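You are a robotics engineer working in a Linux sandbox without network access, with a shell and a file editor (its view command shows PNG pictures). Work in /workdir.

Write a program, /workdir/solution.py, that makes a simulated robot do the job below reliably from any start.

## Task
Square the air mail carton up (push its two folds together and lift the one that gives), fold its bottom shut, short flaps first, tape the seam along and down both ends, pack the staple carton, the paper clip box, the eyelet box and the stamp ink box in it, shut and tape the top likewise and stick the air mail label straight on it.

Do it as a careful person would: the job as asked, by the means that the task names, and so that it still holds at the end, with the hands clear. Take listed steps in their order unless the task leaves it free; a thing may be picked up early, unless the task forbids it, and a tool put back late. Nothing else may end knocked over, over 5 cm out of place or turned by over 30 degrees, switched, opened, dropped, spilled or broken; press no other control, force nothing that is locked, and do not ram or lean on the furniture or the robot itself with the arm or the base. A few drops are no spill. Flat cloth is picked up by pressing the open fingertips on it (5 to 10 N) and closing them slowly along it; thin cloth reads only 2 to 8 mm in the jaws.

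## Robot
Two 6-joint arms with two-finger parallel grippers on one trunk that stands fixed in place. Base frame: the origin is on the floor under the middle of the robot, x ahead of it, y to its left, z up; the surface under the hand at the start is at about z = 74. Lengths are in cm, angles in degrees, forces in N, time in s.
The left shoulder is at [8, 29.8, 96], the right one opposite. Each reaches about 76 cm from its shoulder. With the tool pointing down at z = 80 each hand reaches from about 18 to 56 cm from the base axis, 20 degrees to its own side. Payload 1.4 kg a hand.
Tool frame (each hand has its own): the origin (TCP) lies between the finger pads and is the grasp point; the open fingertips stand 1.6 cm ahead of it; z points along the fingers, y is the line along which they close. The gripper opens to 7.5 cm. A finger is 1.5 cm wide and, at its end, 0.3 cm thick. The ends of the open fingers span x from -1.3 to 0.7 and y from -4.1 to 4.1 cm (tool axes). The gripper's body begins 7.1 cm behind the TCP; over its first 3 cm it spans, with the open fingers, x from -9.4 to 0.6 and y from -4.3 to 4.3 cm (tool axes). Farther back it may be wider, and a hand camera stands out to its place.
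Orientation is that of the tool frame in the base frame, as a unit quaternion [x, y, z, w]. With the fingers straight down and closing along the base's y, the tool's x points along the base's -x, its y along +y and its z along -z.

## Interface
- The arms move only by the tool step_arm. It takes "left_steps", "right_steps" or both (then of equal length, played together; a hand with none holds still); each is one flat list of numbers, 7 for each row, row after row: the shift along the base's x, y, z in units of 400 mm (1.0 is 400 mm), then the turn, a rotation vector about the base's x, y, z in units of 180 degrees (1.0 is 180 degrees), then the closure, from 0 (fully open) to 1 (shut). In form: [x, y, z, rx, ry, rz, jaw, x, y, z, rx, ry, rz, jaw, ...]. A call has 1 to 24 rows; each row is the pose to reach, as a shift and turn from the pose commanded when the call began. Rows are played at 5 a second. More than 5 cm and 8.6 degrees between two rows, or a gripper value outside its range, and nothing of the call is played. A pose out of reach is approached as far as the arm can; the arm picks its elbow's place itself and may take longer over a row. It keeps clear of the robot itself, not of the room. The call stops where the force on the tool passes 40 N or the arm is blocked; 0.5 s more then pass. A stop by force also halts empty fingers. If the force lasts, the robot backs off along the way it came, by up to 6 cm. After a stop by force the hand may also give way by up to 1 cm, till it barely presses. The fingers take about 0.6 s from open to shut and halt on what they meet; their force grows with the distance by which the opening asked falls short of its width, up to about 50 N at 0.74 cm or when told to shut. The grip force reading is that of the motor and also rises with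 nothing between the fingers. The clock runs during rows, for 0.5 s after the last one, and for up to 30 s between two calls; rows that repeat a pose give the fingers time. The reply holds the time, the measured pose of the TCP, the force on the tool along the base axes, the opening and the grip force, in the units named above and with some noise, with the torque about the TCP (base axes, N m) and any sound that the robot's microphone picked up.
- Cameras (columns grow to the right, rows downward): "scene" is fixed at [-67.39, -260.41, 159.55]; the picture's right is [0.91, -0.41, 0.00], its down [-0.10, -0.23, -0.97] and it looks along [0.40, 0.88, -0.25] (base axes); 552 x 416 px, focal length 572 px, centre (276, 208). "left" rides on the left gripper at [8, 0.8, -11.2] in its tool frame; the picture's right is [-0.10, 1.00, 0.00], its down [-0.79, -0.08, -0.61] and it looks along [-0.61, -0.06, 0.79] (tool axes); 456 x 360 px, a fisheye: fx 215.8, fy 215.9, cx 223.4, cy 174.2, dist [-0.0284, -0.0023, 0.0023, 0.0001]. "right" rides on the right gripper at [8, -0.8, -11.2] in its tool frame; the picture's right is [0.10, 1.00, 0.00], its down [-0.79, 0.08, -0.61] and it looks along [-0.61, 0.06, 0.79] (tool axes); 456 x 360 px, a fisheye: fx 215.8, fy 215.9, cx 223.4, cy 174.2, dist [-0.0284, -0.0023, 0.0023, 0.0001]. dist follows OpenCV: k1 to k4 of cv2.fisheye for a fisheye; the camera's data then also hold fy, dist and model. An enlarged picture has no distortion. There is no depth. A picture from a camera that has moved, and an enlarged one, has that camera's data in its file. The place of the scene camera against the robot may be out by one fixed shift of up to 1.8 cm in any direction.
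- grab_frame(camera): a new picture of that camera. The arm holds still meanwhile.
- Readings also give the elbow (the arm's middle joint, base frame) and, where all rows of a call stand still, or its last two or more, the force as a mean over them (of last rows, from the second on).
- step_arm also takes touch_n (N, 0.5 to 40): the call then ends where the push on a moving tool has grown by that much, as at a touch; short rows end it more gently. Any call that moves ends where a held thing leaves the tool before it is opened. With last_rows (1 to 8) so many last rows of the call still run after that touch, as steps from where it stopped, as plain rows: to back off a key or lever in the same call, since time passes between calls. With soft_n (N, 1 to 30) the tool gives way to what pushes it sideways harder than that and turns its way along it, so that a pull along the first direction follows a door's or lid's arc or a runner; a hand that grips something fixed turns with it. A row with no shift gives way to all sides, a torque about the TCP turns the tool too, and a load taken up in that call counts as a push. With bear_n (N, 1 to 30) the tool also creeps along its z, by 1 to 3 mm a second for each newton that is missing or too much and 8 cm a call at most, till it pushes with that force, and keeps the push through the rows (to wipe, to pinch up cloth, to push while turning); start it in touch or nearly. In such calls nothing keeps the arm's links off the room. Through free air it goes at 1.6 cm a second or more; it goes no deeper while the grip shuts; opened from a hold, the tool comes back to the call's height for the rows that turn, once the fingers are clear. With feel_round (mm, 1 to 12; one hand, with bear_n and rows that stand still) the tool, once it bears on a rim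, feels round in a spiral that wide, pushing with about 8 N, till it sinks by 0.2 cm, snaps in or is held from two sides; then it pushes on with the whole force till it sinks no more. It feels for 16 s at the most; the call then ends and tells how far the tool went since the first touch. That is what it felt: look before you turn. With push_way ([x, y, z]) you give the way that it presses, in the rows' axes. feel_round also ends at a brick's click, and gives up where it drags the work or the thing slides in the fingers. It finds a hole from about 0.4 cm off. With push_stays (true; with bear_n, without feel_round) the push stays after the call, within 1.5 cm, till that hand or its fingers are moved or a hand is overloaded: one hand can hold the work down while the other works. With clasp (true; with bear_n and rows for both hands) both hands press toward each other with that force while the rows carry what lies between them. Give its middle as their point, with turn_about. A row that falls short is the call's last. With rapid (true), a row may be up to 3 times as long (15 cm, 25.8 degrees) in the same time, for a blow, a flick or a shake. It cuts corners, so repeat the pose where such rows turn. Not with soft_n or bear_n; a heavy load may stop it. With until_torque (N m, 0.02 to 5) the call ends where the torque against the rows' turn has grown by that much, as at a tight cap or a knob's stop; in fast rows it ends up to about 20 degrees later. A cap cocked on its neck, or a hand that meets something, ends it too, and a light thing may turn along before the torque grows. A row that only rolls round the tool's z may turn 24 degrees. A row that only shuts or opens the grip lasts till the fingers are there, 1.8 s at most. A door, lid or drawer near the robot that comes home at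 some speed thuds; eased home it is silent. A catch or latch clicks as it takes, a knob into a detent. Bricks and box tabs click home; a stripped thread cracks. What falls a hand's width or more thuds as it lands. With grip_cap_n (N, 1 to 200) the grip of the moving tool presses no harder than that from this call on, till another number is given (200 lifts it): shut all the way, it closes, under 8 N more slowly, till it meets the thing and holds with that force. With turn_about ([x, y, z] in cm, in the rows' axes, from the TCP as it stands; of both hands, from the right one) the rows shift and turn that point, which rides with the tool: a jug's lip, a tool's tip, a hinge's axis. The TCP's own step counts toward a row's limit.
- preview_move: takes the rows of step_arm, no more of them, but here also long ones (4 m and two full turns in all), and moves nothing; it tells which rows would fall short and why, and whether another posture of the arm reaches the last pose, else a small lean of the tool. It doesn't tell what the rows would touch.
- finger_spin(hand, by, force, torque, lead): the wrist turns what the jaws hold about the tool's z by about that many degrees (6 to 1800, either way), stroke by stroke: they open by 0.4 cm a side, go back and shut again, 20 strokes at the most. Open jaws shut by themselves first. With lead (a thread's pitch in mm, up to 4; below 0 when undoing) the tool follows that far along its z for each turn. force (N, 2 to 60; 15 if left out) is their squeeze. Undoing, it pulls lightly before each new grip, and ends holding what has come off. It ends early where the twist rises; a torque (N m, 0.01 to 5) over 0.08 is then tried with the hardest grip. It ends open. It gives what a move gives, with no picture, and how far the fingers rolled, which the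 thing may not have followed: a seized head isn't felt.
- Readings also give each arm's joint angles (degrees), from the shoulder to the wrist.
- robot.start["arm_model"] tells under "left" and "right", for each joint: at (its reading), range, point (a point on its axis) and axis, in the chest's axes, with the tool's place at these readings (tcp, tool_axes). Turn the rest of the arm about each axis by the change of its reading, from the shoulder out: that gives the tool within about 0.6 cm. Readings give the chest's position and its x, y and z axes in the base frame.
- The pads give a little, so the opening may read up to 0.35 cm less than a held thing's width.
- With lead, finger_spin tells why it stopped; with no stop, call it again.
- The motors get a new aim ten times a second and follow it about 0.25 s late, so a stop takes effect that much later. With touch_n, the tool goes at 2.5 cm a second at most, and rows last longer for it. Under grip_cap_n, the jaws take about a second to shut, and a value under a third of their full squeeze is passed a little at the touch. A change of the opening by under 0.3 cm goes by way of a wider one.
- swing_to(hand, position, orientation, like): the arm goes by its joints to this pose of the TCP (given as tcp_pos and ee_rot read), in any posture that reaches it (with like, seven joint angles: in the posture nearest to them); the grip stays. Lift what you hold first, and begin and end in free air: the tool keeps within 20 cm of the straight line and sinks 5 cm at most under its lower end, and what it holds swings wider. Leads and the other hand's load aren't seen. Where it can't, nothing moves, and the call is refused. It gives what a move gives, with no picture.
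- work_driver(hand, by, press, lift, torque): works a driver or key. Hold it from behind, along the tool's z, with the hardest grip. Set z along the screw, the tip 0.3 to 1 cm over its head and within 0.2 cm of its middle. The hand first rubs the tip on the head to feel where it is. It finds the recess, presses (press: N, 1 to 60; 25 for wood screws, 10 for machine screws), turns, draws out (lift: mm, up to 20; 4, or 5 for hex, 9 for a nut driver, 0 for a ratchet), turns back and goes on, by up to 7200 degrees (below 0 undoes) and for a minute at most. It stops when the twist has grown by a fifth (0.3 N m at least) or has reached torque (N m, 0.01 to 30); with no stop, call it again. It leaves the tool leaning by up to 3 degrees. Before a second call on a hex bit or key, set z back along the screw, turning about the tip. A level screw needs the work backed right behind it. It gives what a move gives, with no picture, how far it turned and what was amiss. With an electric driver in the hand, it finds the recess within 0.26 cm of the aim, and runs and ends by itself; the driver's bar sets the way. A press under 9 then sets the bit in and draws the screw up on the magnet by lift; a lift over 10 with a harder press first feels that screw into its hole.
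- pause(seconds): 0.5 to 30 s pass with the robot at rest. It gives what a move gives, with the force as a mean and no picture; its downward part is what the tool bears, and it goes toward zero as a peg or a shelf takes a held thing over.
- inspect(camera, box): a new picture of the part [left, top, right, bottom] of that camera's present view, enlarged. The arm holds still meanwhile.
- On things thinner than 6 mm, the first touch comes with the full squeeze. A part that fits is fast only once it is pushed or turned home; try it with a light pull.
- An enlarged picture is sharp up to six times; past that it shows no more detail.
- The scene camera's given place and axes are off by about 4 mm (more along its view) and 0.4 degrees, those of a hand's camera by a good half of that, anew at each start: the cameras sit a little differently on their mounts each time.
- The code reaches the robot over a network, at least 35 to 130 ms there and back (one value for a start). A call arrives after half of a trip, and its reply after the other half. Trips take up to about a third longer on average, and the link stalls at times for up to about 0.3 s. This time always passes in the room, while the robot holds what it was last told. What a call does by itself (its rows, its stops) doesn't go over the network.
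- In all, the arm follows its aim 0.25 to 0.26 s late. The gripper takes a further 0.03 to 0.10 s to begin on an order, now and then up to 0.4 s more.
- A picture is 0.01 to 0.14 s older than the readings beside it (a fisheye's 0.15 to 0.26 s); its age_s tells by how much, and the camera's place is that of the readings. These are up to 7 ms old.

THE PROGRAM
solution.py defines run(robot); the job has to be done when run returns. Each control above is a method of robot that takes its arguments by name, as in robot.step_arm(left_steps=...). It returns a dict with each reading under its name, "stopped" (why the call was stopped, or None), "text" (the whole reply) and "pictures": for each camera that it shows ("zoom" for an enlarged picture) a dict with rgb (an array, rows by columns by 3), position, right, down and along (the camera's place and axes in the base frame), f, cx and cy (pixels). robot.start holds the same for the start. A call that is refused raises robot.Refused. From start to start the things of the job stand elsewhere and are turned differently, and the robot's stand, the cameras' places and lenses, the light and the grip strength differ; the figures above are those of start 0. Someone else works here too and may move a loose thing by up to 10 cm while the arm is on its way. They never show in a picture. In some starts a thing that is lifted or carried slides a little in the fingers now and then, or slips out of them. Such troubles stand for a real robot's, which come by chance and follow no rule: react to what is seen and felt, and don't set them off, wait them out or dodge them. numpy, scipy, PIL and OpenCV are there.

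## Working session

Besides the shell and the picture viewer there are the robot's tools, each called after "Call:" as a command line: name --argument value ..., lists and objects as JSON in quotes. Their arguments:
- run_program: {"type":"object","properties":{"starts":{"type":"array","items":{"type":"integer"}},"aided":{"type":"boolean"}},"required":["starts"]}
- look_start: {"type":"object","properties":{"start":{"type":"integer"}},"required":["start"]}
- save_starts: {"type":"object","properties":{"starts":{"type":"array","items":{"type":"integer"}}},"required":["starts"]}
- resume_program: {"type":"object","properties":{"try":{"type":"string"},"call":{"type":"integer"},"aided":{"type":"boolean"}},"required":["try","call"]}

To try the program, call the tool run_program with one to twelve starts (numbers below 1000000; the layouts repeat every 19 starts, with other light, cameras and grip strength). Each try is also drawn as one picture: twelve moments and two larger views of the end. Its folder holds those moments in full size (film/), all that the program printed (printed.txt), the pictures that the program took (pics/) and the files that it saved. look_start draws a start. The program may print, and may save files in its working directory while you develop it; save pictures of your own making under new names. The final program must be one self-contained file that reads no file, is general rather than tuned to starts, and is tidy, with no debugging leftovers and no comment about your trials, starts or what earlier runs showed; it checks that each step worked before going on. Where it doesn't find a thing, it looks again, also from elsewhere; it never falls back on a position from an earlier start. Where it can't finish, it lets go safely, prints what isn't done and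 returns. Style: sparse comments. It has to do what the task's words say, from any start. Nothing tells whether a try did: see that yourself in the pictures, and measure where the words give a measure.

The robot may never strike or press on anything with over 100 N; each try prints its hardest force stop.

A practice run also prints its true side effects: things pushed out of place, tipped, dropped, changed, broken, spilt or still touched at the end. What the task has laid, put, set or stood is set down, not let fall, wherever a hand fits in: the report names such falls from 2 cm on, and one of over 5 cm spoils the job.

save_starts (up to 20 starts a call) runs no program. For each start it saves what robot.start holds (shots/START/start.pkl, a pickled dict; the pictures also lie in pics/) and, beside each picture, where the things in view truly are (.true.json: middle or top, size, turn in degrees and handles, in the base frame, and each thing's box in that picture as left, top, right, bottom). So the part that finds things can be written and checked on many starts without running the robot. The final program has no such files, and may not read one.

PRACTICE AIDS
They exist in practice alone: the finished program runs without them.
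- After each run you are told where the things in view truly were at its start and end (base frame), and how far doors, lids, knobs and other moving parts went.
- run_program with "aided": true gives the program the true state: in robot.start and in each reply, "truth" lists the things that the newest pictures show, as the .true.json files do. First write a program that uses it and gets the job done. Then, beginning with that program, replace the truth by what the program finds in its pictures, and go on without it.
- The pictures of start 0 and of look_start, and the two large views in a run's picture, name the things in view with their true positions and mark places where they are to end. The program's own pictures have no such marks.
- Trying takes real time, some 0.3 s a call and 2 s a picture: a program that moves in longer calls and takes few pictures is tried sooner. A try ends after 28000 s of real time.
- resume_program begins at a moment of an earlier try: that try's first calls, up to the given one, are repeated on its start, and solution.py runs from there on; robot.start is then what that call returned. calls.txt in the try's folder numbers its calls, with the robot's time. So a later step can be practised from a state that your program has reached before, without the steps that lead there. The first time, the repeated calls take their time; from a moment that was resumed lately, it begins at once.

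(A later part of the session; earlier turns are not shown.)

```bash
cd /workdir; cat src/k_label.py; cat src/y_run.py src/zz_main.py
```

```text
# ---------------------------------------------------------------- labelling

PEEL = vec(-1.9, 0, 0)


def label_grip(skew, pitch, roll):
    """The fingertips on the label's free end, which is bent up by the pitch about the feeder's edge."""
    return Pose(PEEL, rot(Y, pitch)) @ Pose(-1.9 * X, rot(Z, skew) @ frame(X, -Z) @ rot(Z, roll)) @ Pose(-1.6 * Z)


def label_opening(grip):
    return min(2.2 + 7.6 * abs(grip.R[0, 1]), OPEN)


def label_place(lid):
    return lid @ Pose((0, -2.9, 0.1))


def to_label(label, grip):
    at = label @ grip
    return [at.shifted(up * Z - back * flat(heading(at.R[:, 2]))) for back, up in ((5, 4), (5, 0), (0, 0))]


def off_feeder(label, grip):
    return [(label @ grip).shifted(up * Z - back * label.R[:, 0]) for back, up in ((3.5, 0.8), (5, 11))]


def laying(place, grip, angle):
    """The hand on the arc about the label's far end."""
    return place @ Pose(10 * (X - rot(Y, angle) @ X) - (0.6, 0, 0.35)) @ grip


def dabbing(place, along, up, force=0.0):
    return tip(place @ (along, 0, up), leaning(100, 42)), -force * Z


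def label_plan(bench):
    """The grip to take the label with, the grip to lay it with and the carton's place that leave most room."""
    room, label, carton, best = bench.room, bench.things["label"].pose, bench.things["carton"], (None, -np.inf)
    lids = [Pose((*bench.spot[:2], lid_of(carton).p[2]), rot(Z, yaw)) for yaw in (90, 80, 70)]
    for skew, roll in itertools.product((0, -10, 10, -20, 20, -30, 30), (90, -90)):
        grip = label_grip(skew, 22, roll)
        lid, lay = room.easiest("right", lids, lambda lid: [laying(label_place(lid), grip, angle) for angle in (0, 60)],
                                but=("carton",), opening=1.5, enough=2)
        herded = carton.at(lid @ lid_of(carton).inv() @ carton.pose)
        obstacles = np.vstack([room.obstacles(("label", "feeder", "carton")), herded.boxes()])
        for pitch in (20, 30, 40, 50):
            pick = label_grip(skew, pitch, roll)
            ease = room.ease("right", to_label(label, pick) + off_feeder(label, pick), obstacles, label_opening(pick))
            score = min(ease, lay, 2) - 0.01 * abs(skew) - 0.01 * pitch
            best = max(best, ((pick, grip, lid), score), key=lambda pair: pair[1])
    return best[0]


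def take_label(bench, grip):
    """Pinches the label's free end and peels it off; says whether the feeder is then seen bare."""
    arms = bench.arms
    there = bench.hover("label", lambda: {"right": to_label(bench.things["label"].pose, grip)[0]}, label_opening(grip))
    label = bench.things["label"].pose
    bench.room.fixed["feeder"] = FEEDER.at(label).boxes()
    if not there:
        return False
    arms.go("right", to_label(label, grip)[1:], speed=5, hold=1)
    for opening in np.linspace(label_opening(grip), 0, 8)[1:]:
        arms.grip("right", opening)
    arms.go("right", off_feeder(label, grip)[0], speed=3)
    arms.go("right", off_feeder(label, grip)[1], speed=6, hold=1)
    return probed(bench.views(["right"]), label.p[None], label.R, LABEL.probes[:1])[0] < 0.3


def present_label(bench, grip):
    """Holds the label over its place."""
    def poses():
        place = label_place(lid_of(bench.things["carton"]))
        return {"left": dabbing(place, 12, 9)[0], "right": laying(place, grip, 75)}

    bench.room.held["right"] = placed(grip.inv(), beads(2 * PEEL, (2, 0, -6), 3.5, 3))
    bench.room.travel(**poses(), opening={"left": 3.5}, speed=12, spin=25, hold=1)
    bench.follow("carton", poses, None, LOOSE)


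def lay_label(bench, grip):
    """Lowers the label from its far end on, presses it down with the left hand and draws the right one out."""
    arms, place = bench.arms, label_place(lid_of(bench.things["carton"]))

    def dab(along):
        arms.go("left", [arms.want["left"].shifted(1.5 * Z), dabbing(place, along, 1.5), dabbing(place, along, 0.3),
                         dabbing(place, along, 0.3, 6)], speed=4, hold=1)

    arms.go("right", laying(place, grip, 55), speed=3, spin=15, hold=1)
    arms.go("right", [laying(place, grip, angle) for angle in (45, 35, 25, 15, 6)], speed=3, hold=1)
    arms.go("left", dabbing(place, 3, 2), speed=10)
    for along in (3, 0):
        dab(along)
    bench.room.held["right"] = NOTHING
    arms.shift("right", 0.5 * Z, opening=1.4, hold=2)
    arms.shift("right", -3.5 * place.R[:, 0], speed=2, hold=1)
    arms.shift("right", -6 * place.R[:, 0] + 4 * Z, speed=8)
    for along in (-3.2, -5.2, 1, 5.2):
        dab(along)
    arms.go("left", [arms.want["left"], dabbing(place, 12, 9)], speed=8)
    bench.things["label"] = LABEL.at(place)


def check_label(bench):
    views = []
    for place in LOOKOUTS[::-1]:
        views += bench.look_from(place)
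        bench.see("carton", views, LOOSE)
        if bench.see("label", views, radius=4):
            label = lid_of(bench.things["carton"]).inv() @ bench.things["label"].pose
            if abs(heading(label.R[:, 0])) < 8:
                return
    raise Failed("the label is not seen to sit straight on the carton")


def stick_label(bench):
    for attempt in range(4):
        pick, grip, lid = label_plan(bench)
        herd(bench, lid)
        bench.room.travel(left=HOME["left"])
        if take_label(bench, pick.shifted(0.25 * attempt * X)):
            present_label(bench, grip)
            lay_label(bench, grip)
            return check_label(bench)
    raise Failed("the label did not come off the feeder")


# ---------------------------------------------------------------- the job

def put_gun_back(bench):
    if bench.gun_home:
        move_gun(bench, bench.gun_home)
    bench.room.travel(**HOME)


def put_held_back(bench):
    for name, thing in list(bench.carried.items()):
        hand, width = ("right", HANDLE) if name == "gun" else ("left", thing.shape[1])
        set_down(bench, hand, name, thing.pose, bench.grips[hand], 11, width, min(width + 3, OPEN))


STEPS = (("find the things", Bench.survey), ("make room", make_room), ("square the carton up", square_up),
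         ("turn its bottom up", stand_on_top), ("fold the bottom shut", fold_shut), ("tape the bottom", tape_shut),
         ("stand the carton on its bottom", stand_on_bottom), ("pack the boxes", pack_boxes), ("fold the top shut", fold_shut),
         ("tape the top", tape_shut), ("stick the label on", stick_label), ("put the tape gun back", put_gun_back))


def run(robot):
    bench = Bench(robot)
    for done, (_, step) in enumerate(STEPS):
        try:
            step(bench)
        except Exception as trouble:
            print(f"Stopped: {trouble}. Not done: " + ", ".join(words for words, _ in STEPS[done:]) + ".")
            for tidy in (put_held_back, put_gun_back):
                    tidy(bench)
            return
    print("The carton is packed, taped and labelled.")
```

View /workdir/runs/066_start221/film.png

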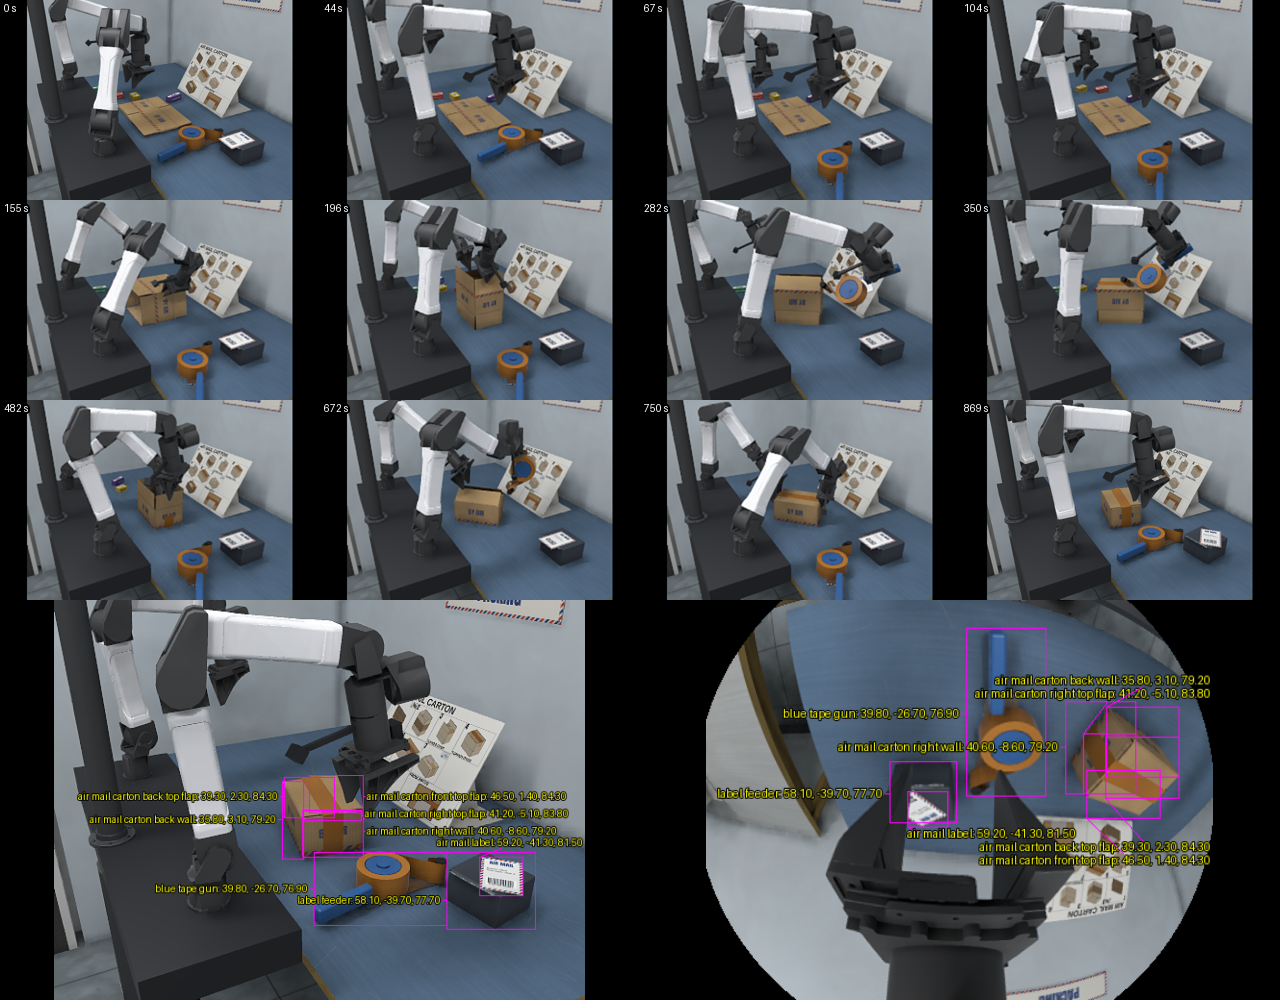

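View /workdir/runs/066_start222/film.png

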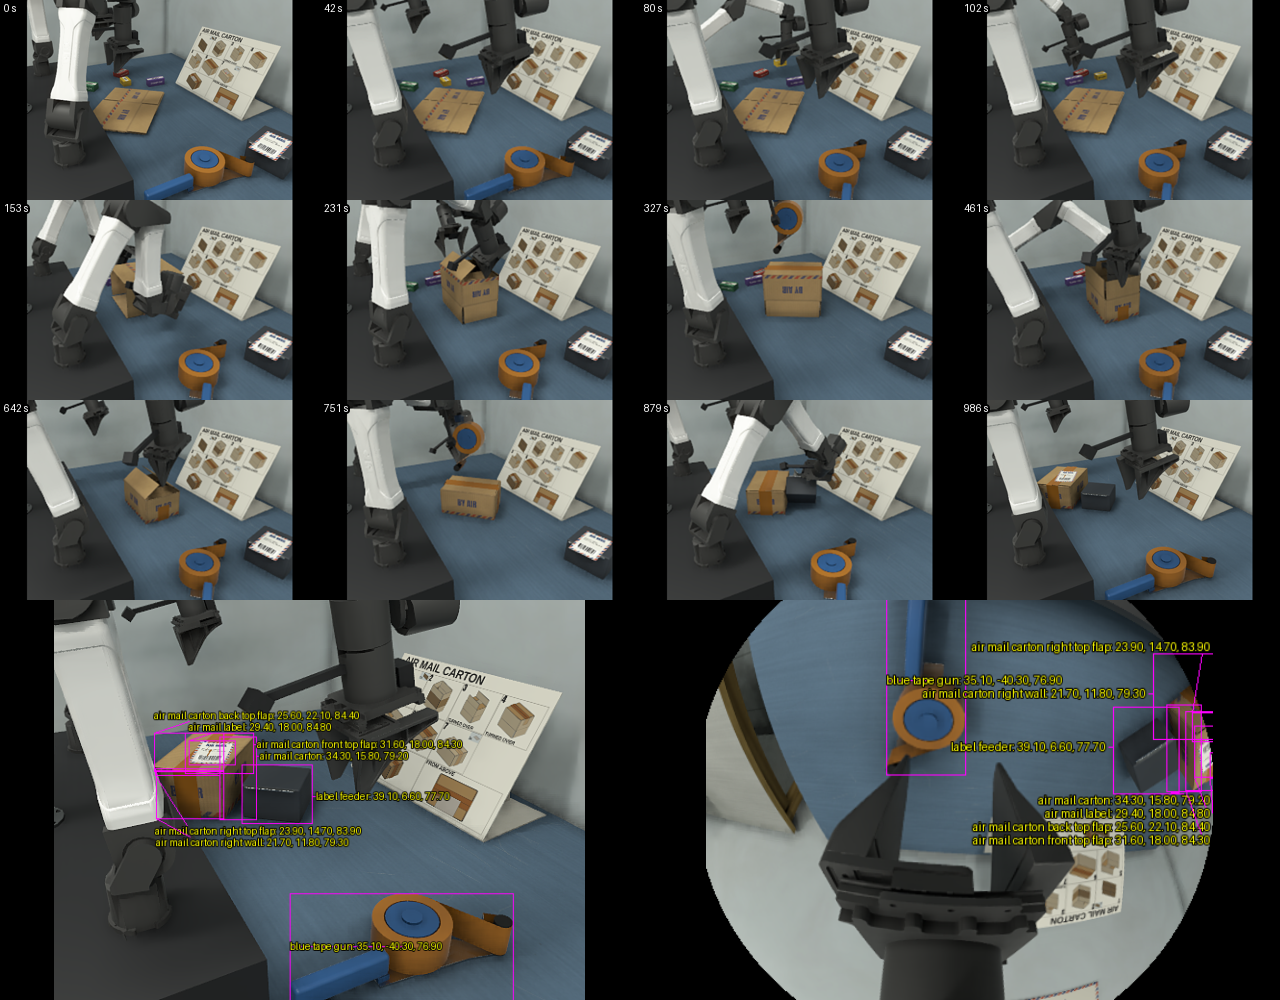

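```bash
cd /workdir; cat dev/pc.py; tail -n 75 runs/066_start221/calls.txt | cut -c1-170; ls runs/066_start221/pics | grep png | tail -30
```

```text
"""pc.py cols scale RUN:first:last ...: a run's pictures between two calls"""
import sys,cv2,numpy as np,glob
cols,k=int(sys.argv[1]),float(sys.argv[2]); ims=[]
for a in sys.argv[3:]:
    run,lo,hi=a.split(':'); d=glob.glob('/workdir/runs/'+run)[0]
    g=[int(l.split()[0]) for l in open(d+'/calls.txt') if 'grab' in l]
    fs=sorted(glob.glob(d+'/pics/*.png'))[3:]
    for c,f in zip(g,fs):
        if int(lo)<=c<=int(hi):
            im=cv2.resize(cv2.imread(f),None,fx=k,fy=k,interpolation=cv2.INTER_AREA); cv2.putText(im,'%s c%d %s'%(d[-3:],c,f.split('_')[-1][0]),(2,12),0,.45,(0,255,255),1); ims.append(im)
    ims+=[ims[0]*0]*(-len(ims)%cols)
cv2.imwrite('/workdir/pics/m.png',np.vstack([np.hstack(ims[i:i+cols]) for i in range(0,len(ims),cols)]))
417 767.1 s step_arm
418 768.5 s step_arm
419 769.5 s step_arm
420 770.5 s step_arm
421 772.7 s step_arm
422 772.7 s grab_frame
423 772.8 s grab_frame
424 777.7 s step_arm
425 782.1 s step_arm
426 782.2 s grab_frame
427 785.0 s step_arm
428 786.0 s step_arm
429 786.9 s step_arm
430 787.7 s step_arm
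431 788.7 s step_arm
432 789.6 s step_arm
433 790.6 s step_arm
434 791.9 s step_arm
435 793.2 s pause
436 795.2 s step_arm
437 797.8 s step_arm
438 797.8 s grab_frame
439 798.8 s step_arm
440 800.1 s pause
441 801.0 s step_arm
442 802.5 s step_arm
443 803.8 s pause
444 804.8 s step_arm
445 805.0 s grab_frame
446 809.9 s step_arm
447 810.0 s grab_frame
448 810.0 s grab_frame
449 811.8 s step_arm
450 816.6 s step_arm
451 816.7 s grab_frame
452 819.5 s step_arm
453 820.4 s step_arm
454 821.2 s step_arm
455 822.2 s step_arm
456 823.1 s step_arm
457 823.9 s step_arm
458 824.9 s step_arm
459 825.9 s step_arm
460 827.6 s step_arm
461 830.2 s step_arm
462 830.3 s grab_frame
463 831.2 s step_arm
464 832.7 s step_arm
465 832.8 s grab_frame
466 835.5 s step_arm
467 836.5 s step_arm
468 837.5 s step_arm
469 838.4 s step_arm
470 839.4 s step_arm
471 840.4 s step_arm
472 841.4 s step_arm
473 842.3 s step_arm
474 844.1 s step_arm
475 846.7 s step_arm
476 846.7 s grab_frame
477 851.6 s step_arm
478 851.7 s grab_frame
479 852.9 s step_arm
480 854.4 s step_arm
481 855.4 s step_arm
482 856.5 s pause
483 858.4 s step_arm
484 861.1 s step_arm
485 862.5 s step_arm
486 863.8 s step_arm
487 864.6 s step_arm
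488 865.6 s step_arm
489 866.7 s step_arm
490 866.8 s grab_frame
491 868.6 s step_arm
401_right.png
403_right.png
412_right.png
414_left.png
415_right.png
421_left.png
444_right.png
446_left.png
447_right.png
449_left.png
450_right.png
458_left.png
459_right.png
461_left.png
462_right.png
464_left.png
465_right.png
472_left.png
473_right.png
476_right.png
489_right.png
496_right.png
498_left.png
499_right.png
502_right.png
513_right.png
517_right.png
528_right.png
530_right.png
542_right.png
```

```bash
cd /workdir && tail -n 110 runs/066_start222/calls.txt | cut -c1-110; ls runs/066_start222/pics | grep png | tail -45 | tr '\n' ' '; ls runs/066_start222/film; ls runs/066_start222
```

```text
458 809.9 s grab_frame
459 814.6 s step_arm
460 818.5 s step_arm
461 822.2 s step_arm
462 822.3 s grab_frame
463 825.0 s step_arm
464 826.0 s step_arm
465 826.9 s step_arm
466 827.9 s step_arm
467 828.9 s step_arm
468 829.6 s step_arm
469 830.6 s step_arm
470 831.5 s step_arm
471 833.3 s step_arm
472 835.6 s step_arm
473 836.9 s pause
474 836.9 s grab_frame
475 837.9 s step_arm
476 839.2 s pause
477 840.1 s step_arm
478 841.6 s step_arm
479 842.9 s pause
480 843.8 s step_arm
481 843.9 s grab_frame
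482 848.8 s step_arm
483 848.8 s grab_frame
484 848.9 s grab_frame
485 850.8 s step_arm
486 855.7 s step_arm
487 855.7 s grab_frame
488 858.5 s step_arm
489 859.5 s step_arm
490 860.4 s step_arm
491 861.4 s step_arm
492 862.3 s step_arm
493 863.1 s step_arm
494 864.0 s step_arm
495 865.0 s step_arm
496 866.8 s step_arm
497 869.3 s step_arm
498 869.4 s grab_frame
499 874.3 s step_arm
500 878.9 s step_arm
501 883.6 s step_arm
502 884.8 s step_arm
503 884.8 s grab_frame
504 884.9 s grab_frame
505 888.0 s step_arm
506 888.0 s grab_frame
507 891.0 s step_arm
508 893.7 s step_arm
509 893.8 s grab_frame
510 893.8 s grab_frame
511 896.9 s step_arm
512 896.9 s grab_frame
513 899.3 s step_arm
514 902.0 s step_arm
515 902.1 s grab_frame
516 902.1 s grab_frame
517 905.2 s step_arm
518 905.4 s grab_frame
519 910.4 s step_arm
520 915.0 s step_arm
521 915.0 s grab_frame
522 915.1 s grab_frame
523 917.3 s step_arm
524 921.1 s step_arm
525 922.9 s step_arm
526 925.6 s step_arm
527 928.8 s step_arm
528 930.0 s step_arm
529 932.5 s step_arm
530 934.1 s step_arm
531 937.5 s step_arm
532 940.4 s step_arm
533 944.4 s step_arm
534 948.0 s step_arm
535 950.3 s step_arm
536 955.2 s step_arm
537 955.2 s grab_frame
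538 955.3 s grab_frame
539 957.6 s step_arm
540 957.7 s grab_frame
541 957.7 s grab_frame
542 959.5 s step_arm
543 959.5 s grab_frame
544 959.6 s grab_frame
545 961.5 s step_arm
546 961.6 s grab_frame
547 961.6 s grab_frame
548 964.0 s step_arm
549 964.0 s grab_frame
550 966.5 s step_arm
551 966.5 s grab_frame
552 966.6 s grab_frame
553 968.8 s step_arm
554 968.9 s grab_frame
555 970.1 s step_arm
556 971.6 s step_arm
557 972.6 s step_arm
558 973.6 s pause
559 975.7 s step_arm
560 978.4 s step_arm
561 979.7 s step_arm
562 981.1 s step_arm
563 981.9 s step_arm
564 982.8 s step_arm
565 984.0 s step_arm
566 984.0 s grab_frame
567 985.7 s step_arm
476_left.png 477_right.png 484_left.png 487_left.png 488_right.png 490_left.png 491_right.png 493_left.png 495_left.png 497_left.png 499_left.png 500_right.png 507_left.png 508_right.png 512_right.png 525_right.png 532_right.png 534_left.png 535_right.png 538_right.png 549_right.png 555_left.png 556_right.png 558_left.png 561_left.png 562_right.png 564_left.png 567_left.png 568_right.png 570_left.png 573_left.png 574_right.png 590_left.png 591_right.png 593_left.png 594_right.png 596_left.png 597_right.png 599_left.png 600_right.png 602_right.png 604_left.png 605_right.png 607_right.png 620_right.png 00_0s.png
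01_42s.png
02_80s.png
03_102s.png
04_153s.png
05_231s.png
06_327s.png
07_461s.png
08_642s.png
09_751s.png
10_879s.png
11_986s.png
calls.txt
film
film.png
pics
printed.txt
solution.py
```

```bash
cd /workdir && python3 dev/pc.py 4 0.8 066_start221:422:480 && cp pics/m.png pics/m221.png && python3 dev/pc.py 4 0.8 066_start222:457:512 && cp pics/m.png pics/m222.png; cat src/a_core.py | sed -n 1,400p
```

```text
"""Erect, tape, pack, shut and label an air mail carton with two arms."""
import contextlib
import copy
import functools
import itertools

import cv2
import numpy as np
from scipy.linalg import block_diag
from scipy.spatial.distance import cdist
from scipy.spatial.transform import Rotation

X, Y, Z = np.eye(3)
HANDS = ("left", "right")
SIDE = {"left": 1.0, "right": -1.0}
OTHER = {"left": "right", "right": "left"}
TABLE = 74.0


class Failed(Exception):
    """A step that did not work and cannot be mended."""


def vec(*a):
    return np.array(a, float)


def unit(v):
    v = np.asarray(v, float)
    return v / np.linalg.norm(v)


def rot(axis, degrees):
    return cv2.Rodrigues(unit(axis) * np.radians(degrees))[0]


def turn(rotation_vector):
    return cv2.Rodrigues(np.radians(rotation_vector))[0]


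def rotvec(R):
    return Rotation.from_matrix(R).as_rotvec(degrees=True)


def wrap(angle, period=360.0):
    return (angle + period / 2) % period - period / 2


def heading(v):
    return np.degrees(np.arctan2(v[1], v[0]))


def flat(degrees):
    return vec(np.cos(np.radians(degrees)), np.sin(np.radians(degrees)), 0)


def frame(z, x):
    """Axes with z as given and x as near as possible to the given one."""
    z = unit(z)
    x = unit(x - z * np.dot(x, z))
    return np.column_stack([x, np.cross(z, x), z])


def down(yaw=0.0, lean=0.0):
    """Fingers down with the camera behind them; a lean lifts the tips toward the yaw."""
    return rot(Z, yaw) @ rot(Y, -lean) @ frame(-Z, -X)


class Pose:
    """A rigid placement: position p and axes R."""

    def __init__(self, p=(0, 0, 0), R=np.eye(3)):
        self.p, self.R = np.array(p, float), np.array(R, float)

    def __matmul__(self, other):
        if isinstance(other, Pose):
            return Pose(self.p + self.R @ other.p, self.R @ other.R)
        return self.p + np.asarray(other, float) @ self.R.T

    def inv(self):
        return Pose(-self.R.T @ self.p, self.R.T)

    def shifted(self, d):
        return Pose(self.p + d, self.R)

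    def turned(self, axis, degrees, about=None):
        Q = rot(axis, degrees)
        about = self.p if about is None else np.asarray(about, float)
        return Pose(about + Q @ (self.p - about), Q @ self.R)

    def toward(self, other, t):
        return Pose(self.p + t * (other.p - self.p), turn(t * rotvec(other.R @ self.R.T)) @ self.R)

    def gap(self, other):
        return np.linalg.norm(other.p - self.p), np.linalg.norm(rotvec(other.R @ self.R.T))

    def near(self, other, distance, angle):
        return max(np.divide(self.gap(other), (distance, angle))) < 1


# ---------------------------------------------------------------- arm model

UPPER, FORE, FORE_BEND = 26.4, np.hypot(24.5, 6.0), np.degrees(np.arctan2(6.0, 24.5))
STIFFNESS = vec(80, 80, 80, 10, 10, 10)
FRICTION = vec(0.27, 0.52, 0.52, 0.4, 0.43, 0.37)
TIP = vec(-0.2, 0, 1.6)
OPEN = 7.5
LIMITS = np.array([[-148, 148], [-88, 118], [22, 175], [-88, 88], [2, 178], [-118, 118]], float)


def joints(hand, pose):
    """The six joint angles for a tool pose, and the arm's spare length."""
    x, _, z = pose.R.T
    wrist = pose.p - 16.63 * z - 4.4 * x - vec(6, 30 * SIDE[hand], 96)
    q1 = heading(wrist)
    out, side = flat(q1), flat(q1 + 90)
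    pitch = np.degrees(np.arctan2(-z[2], z @ out))
    swing = np.degrees(np.arcsin(np.clip(z @ side, -1, 1)))
    r = wrist @ out - 2 - 7.4 * np.cos(np.radians(pitch))
    h = wrist[2] + 7.4 * np.sin(np.radians(pitch))
    d = np.hypot(r, h)
    bend = np.degrees(np.arccos(np.clip((d * d - UPPER ** 2 - FORE ** 2) / (2 * UPPER * FORE), -1, 1)))
    q2 = np.degrees(np.arctan2(r, h) - np.arctan2(FORE * np.sin(np.radians(bend)),
                                                  UPPER + FORE * np.cos(np.radians(bend))))
    q3 = bend + FORE_BEND
    q4 = wrap(pitch - (q2 + q3 - 90))
    rest = rot(Z, q1) @ rot(Y, pitch) @ rot(Z, swing) @ frame(X, -Z)
    roll = heading(rest.T @ x)
    return vec(q1, q2, q3, q4, 90 + swing, roll), UPPER + FORE - d


def chain(hand, q):
    """The tool pose at these joint angles, with each joint's place and axis."""
    base, plane = vec(6, 30 * SIDE[hand], 96), rot(Z, q[0])
    shoulder = base + 2 * plane[:, 0]
    elbow = shoulder + UPPER * (plane @ rot(Y, q[1]))[:, 2]
    knuckle = elbow + FORE * (plane @ rot(Y, q[1] + q[2] - FORE_BEND))[:, 2]
    link = plane @ rot(Y, q[1] + q[2] + q[3] - 90)
    wrist = knuckle + 7.4 * link[:, 0]
    R = link @ rot(Z, q[4] - 90) @ frame(X, -Z) @ rot(Z, q[5])
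    places = np.array([base, shoulder, elbow, knuckle, wrist, wrist])
    axes = np.array([Z, plane[:, 1], plane[:, 1], plane[:, 1], link[:, 2], R[:, 2]])
    return Pose(wrist + 16.63 * R[:, 2] + 4.4 * R[:, 0], R), places, axes


def tip(point, R):
    """The tool pose that has the fingertips at the point."""
    return Pose(point - R @ TIP, R)


def margin(hand, pose):
    """How many degrees the pose keeps from the nearest joint stop or from full stretch."""
    q, spare = joints(hand, pose)
    room = np.minimum(q - LIMITS[:, 0], LIMITS[:, 1] - q)
    room[4] -= 8
    return min(room.min(), 8 * spare)


def twist(place, axis, about):
    """The shift and turn of a point for one degree round an axis through a place."""
    return np.r_[np.radians(np.cross(axis, about - place)), axis]


class Flaws:
    """How far an arm truly is from its readings: joint offsets, its base's shift and tilt, its camera's seat."""

    SPREAD = vec(0.6, 1.0, 0.8, 2.4, 0.9, 2.4, 0.45, 0.5, 0.4, 0.3, 0.5, 0.2, 0.2, 0.25, 0.3, 0.3, 0.3)

    def __init__(self, hand, values=np.zeros(17)):
        self.hand, self.values = hand, values
        self.foot = vec(6, 30 * SIDE[hand], 96)
        usual, places, axes = chain(hand, joints(hand, Pose((38, 22 * SIDE[hand], 84), down()))[0])
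        turns = [(p, a) for p, a in zip(places, axes)] + [(self.foot, X), (self.foot, Y)]
        self.made_up = np.array([twist(p, a, usual.p)[:3] for p, a in turns])
        tilt = vec(*values[9:11] + (-0.25 * SIDE[hand], -0.9), 0)
        shift = values[6:9] + (0, 0.4 * SIDE[hand], 0.15) - np.r_[values[:6], tilt[:2]] @ self.made_up
        self.base = Pose(self.foot + shift, turn(tilt)) @ Pose(-self.foot)
        self.seat = Pose(values[11:14], turn(values[14:]))

    def offsets(self, q):
        pose, places, axes = chain(self.hand, q)
        weight = np.einsum("ij,ij->i", axes, np.cross(pose @ (-3.5, 0, -11) - places, -0.1 * Z))
        return self.values[:6] + weight * (0, 0, 0, 0.45, 1.0, 1.0) + (0, 0.7, 0, 0, 0, 0)

    def true(self, read):
        q = joints(self.hand, read)[0]
        return self.base @ chain(self.hand, q + self.offsets(q))[0]

    def levers(self, tool, camera):
        """How each of the values shifts and turns the camera."""
        _, places, axes = chain(self.hand, joints(self.hand, tool)[0])
        turns = [(p, a) for p, a in zip(places, axes)] + [(self.foot, X), (self.foot, Y)]
        turns = np.array([twist(p, a, camera.p) for p, a in turns]) - np.pad(self.made_up, ((0, 0), (0, 3)))
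        return np.vstack([turns[:6], np.eye(3, 6), turns[6:], np.kron(np.eye(2), camera.R.T)]).T

    def command(self, pose, forces, trail):
        """The command under which the soft arm stands at the pose and exerts these (force, tool point) pairs.

        The trail is dragged behind the joints, to tell which way friction acts. At a joint's stop the first
        pair's point keeps its place and the orientation gives way."""
        pose, point = self.base.inv() @ pose, forces[0][1]
        q = joints(self.hand, pose)[0]
        reached, places, axes = chain(self.hand, q)
        torques = sum(np.einsum("ij,ij->i", axes, np.cross((pose @ at - places) / 100, force)) for force, at in forces)
        q = q - self.offsets(q) + np.degrees(torques / STIFFNESS)
        trail[:] = np.clip(trail, q - 0.5, q + 0.5)
        q = q + 2 * FRICTION * (q - trail)
        goal = chain(self.hand, q)[0] @ point + pose @ point - reached @ point
        for _ in range(10):
            q = np.clip(q, *LIMITS.T)
            reached, places, axes = chain(self.hand, q)
            miss = goal - reached @ point
            if np.linalg.norm(miss) < 0.02:
                break
            levers = np.cross(axes, reached @ point - places) * ((q > LIMITS[:, 0]) & (q < LIMITS[:, 1]))[:, None]
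            q = q + np.degrees(levers @ np.linalg.solve(levers.T @ levers + 9 * np.eye(3), miss))
        return reached


def bridge(before, row, stride):
    """The row of commands, led up to by as many rows as strides of this length need."""
    parts = max(int(max(np.divide(before[h].gap(row[h]), (stride, 8.5)))) + 1 for h in row)
    return [{h: before[h].toward(row[h], (k + 1) / parts) for h in row} for k in range(parts)]


class Arms:
    """Moves both arms. A waypoint is a pose, or a pose and the force that the hand is to exert there."""

    def __init__(self, robot):
        self.robot = robot
        self.last = robot.start
        self.flaws = {h: Flaws(h) for h in HANDS}
        self.want = {h: self.pose(h) for h in HANDS}
        self.told = {h: self.read(h) for h in HANDS}
        self.trail = {h: joints(h, self.read(h))[0] for h in HANDS}
        self.push = {h: np.zeros(3) for h in HANDS}
        self.point = {h: TIP for h in HANDS}
        self.load = {h: (np.zeros(3), TIP) for h in HANDS}
        self.opening = {h: OPEN for h in HANDS}
        self.lost = set()

    def read(self, hand):
        return Pose(self.last[hand + "_tcp_pos"], Rotation.from_quat(self.last[hand + "_ee_rot"]).as_matrix())

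    def pose(self, hand):
        return self.flaws[hand].true(self.read(hand))

    def tip(self, hand):
        return self.pose(hand) @ TIP

    def width(self, hand):
        return self.last[hand + "_gripper_width"]

    def wait(self, seconds=0.5):
        self.last = self.robot.pause(seconds=seconds)

    def move(self, left=None, right=None, speed=20.0, spin=40.0, opening=None, hold=0, **options):
        """Go through one waypoint or a list of them a hand; returns why that was cut short, or None."""
        paths = {h: p if isinstance(p, list) else [p] for h, p in zip(HANDS, (left, right)) if p is not None}
        legs = max(len(p) for p in paths.values())
        for h, p in paths.items():
            p = [w if isinstance(w, tuple) else (w, np.zeros(3)) for w in p]
            paths[h] = [(self.want[h], self.push[h])] + p + p[-1:] * (legs - len(p))
            asked = opening.get(h) if isinstance(opening, dict) else opening
            self.opening[h] = self.opening[h] if asked is None else asked

        def lasts(a, b):
            far, angle = a[0].gap(b[0])
            return max(far / speed, angle / spin, np.linalg.norm(b[1] - a[1]) / (3 * speed), 1e-6)

        ends = np.cumsum([0] + [max(lasts(p[i], p[i + 1]) for p in paths.values()) for i in range(legs)])
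        marks = [0.0]
        for end in ends[1:]:
            if end - marks[-1] > 0.12 or end == ends[-1]:
                marks += list(np.linspace(marks[-1], end, max(int(np.ceil((end - marks[-1]) * 5 - 1e-6)), 1) + 1)[1:])
        rows = []
        for t in marks[1:] + marks[-1:] * hold:
            i = int(np.clip(np.searchsorted(ends, t - 1e-9) - 1, 0, legs - 1))
            share = min((t - ends[i]) / (ends[i + 1] - ends[i]), 1.0)
            row = {}
            for h, p in paths.items():
                push = p[i][1] + share * (p[i + 1][1] - p[i][1])
                row[h] = self.flaws[h].command(p[i][0].toward(p[i + 1][0], share),
                                               [(push, self.point[h]), self.load[h]], self.trail[h])
            rows += bridge(rows[-1] if rows else self.told, row, 4.9)
        for h, p in paths.items():
            self.want[h], self.push[h] = p[-1]
        return self._play(rows, options)

    def _play(self, rows, options):
        while rows:
            size = -(-len(rows) // -(-len(rows) // 24))
            part, rows = {h: [row[h] for row in rows[:size]] for h in rows[0]}, rows[size:]
            steps = {h + "_steps": [float(v) for pose in poses for v in
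                                    (*(pose.p - self.told[h].p) / 40, *rotvec(pose.R @ self.told[h].R.T) / 180,
                                     1 - self.opening[h] / OPEN)] for h, poses in part.items()}
            self.last = self.robot.step_arm(**steps, **options)
            self.told.update({h: poses[-1] for h, poses in part.items()})
            short = any(key.startswith(h + " hand out of reach") for h in part for key in self.last)
            why = self.last["stopped"] or ("out of reach" if short else None)
            if why:
                # An arm that merely sags under its load may be taken for blocked at a call's end.
                sagged = "blocked" in why and any(f"row {size} ({h}" in why and self.load[h][0].any() for h in part)
                self._take_stock(part, go_on=sagged and rows)
                if not (sagged and rows):
                    return None if sagged else why
                rows[:1] = bridge(self.told, rows[0], 1.5)
        return None

    def _take_stock(self, moved, go_on):
        """A stop sets both arms' aims to where they are, so a hand that was holding something down presses anew."""
        hands = HANDS if self.last["stopped"] else moved
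        pressing = {h: self.told[h] for h in hands if h not in moved and self.push[h].any()}
        self.wait(0.7)
        self.lost.update(hands)
        for h in hands:
            self.told[h] = self.flaws[h].command(self.pose(h), [self.load[h]], self.trail[h])
            if h in moved and not go_on:
                self.want[h], self.push[h] = self.pose(h), np.zeros(3)
        if pressing:
            self._play(bridge(self.told, pressing, 1.5), {})

    def astray(self, hand):
        return hand in self.lost or np.linalg.norm(self.tip(hand) - self.want[hand] @ TIP) > 1.6

    def regain(self, hand):
        """After a stop the robot's aim is only roughly known; the tool's miss in free air tells the rest."""
        self.wait(0.7)
        pose, want, told = self.pose(hand), self.want[hand], self.told[hand]
        self.told[hand] = Pose(told.p + pose.p - want.p, pose.R @ want.R.T @ told.R)
        self.lost.discard(hand)
        self.go(hand, want, speed=8, hold=1)

    def go(self, hand, path, **options):
        return self.move(**{hand: path}, **options)

    def shift(self, hand, by, **options):
        return self.go(hand, self.want[hand].shifted(by), **options)

    def grip(self, hand, opening, **options):
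        self.go(hand, (self.want[hand], self.push[hand]), opening=opening, **options)
        return self.width(hand)
```

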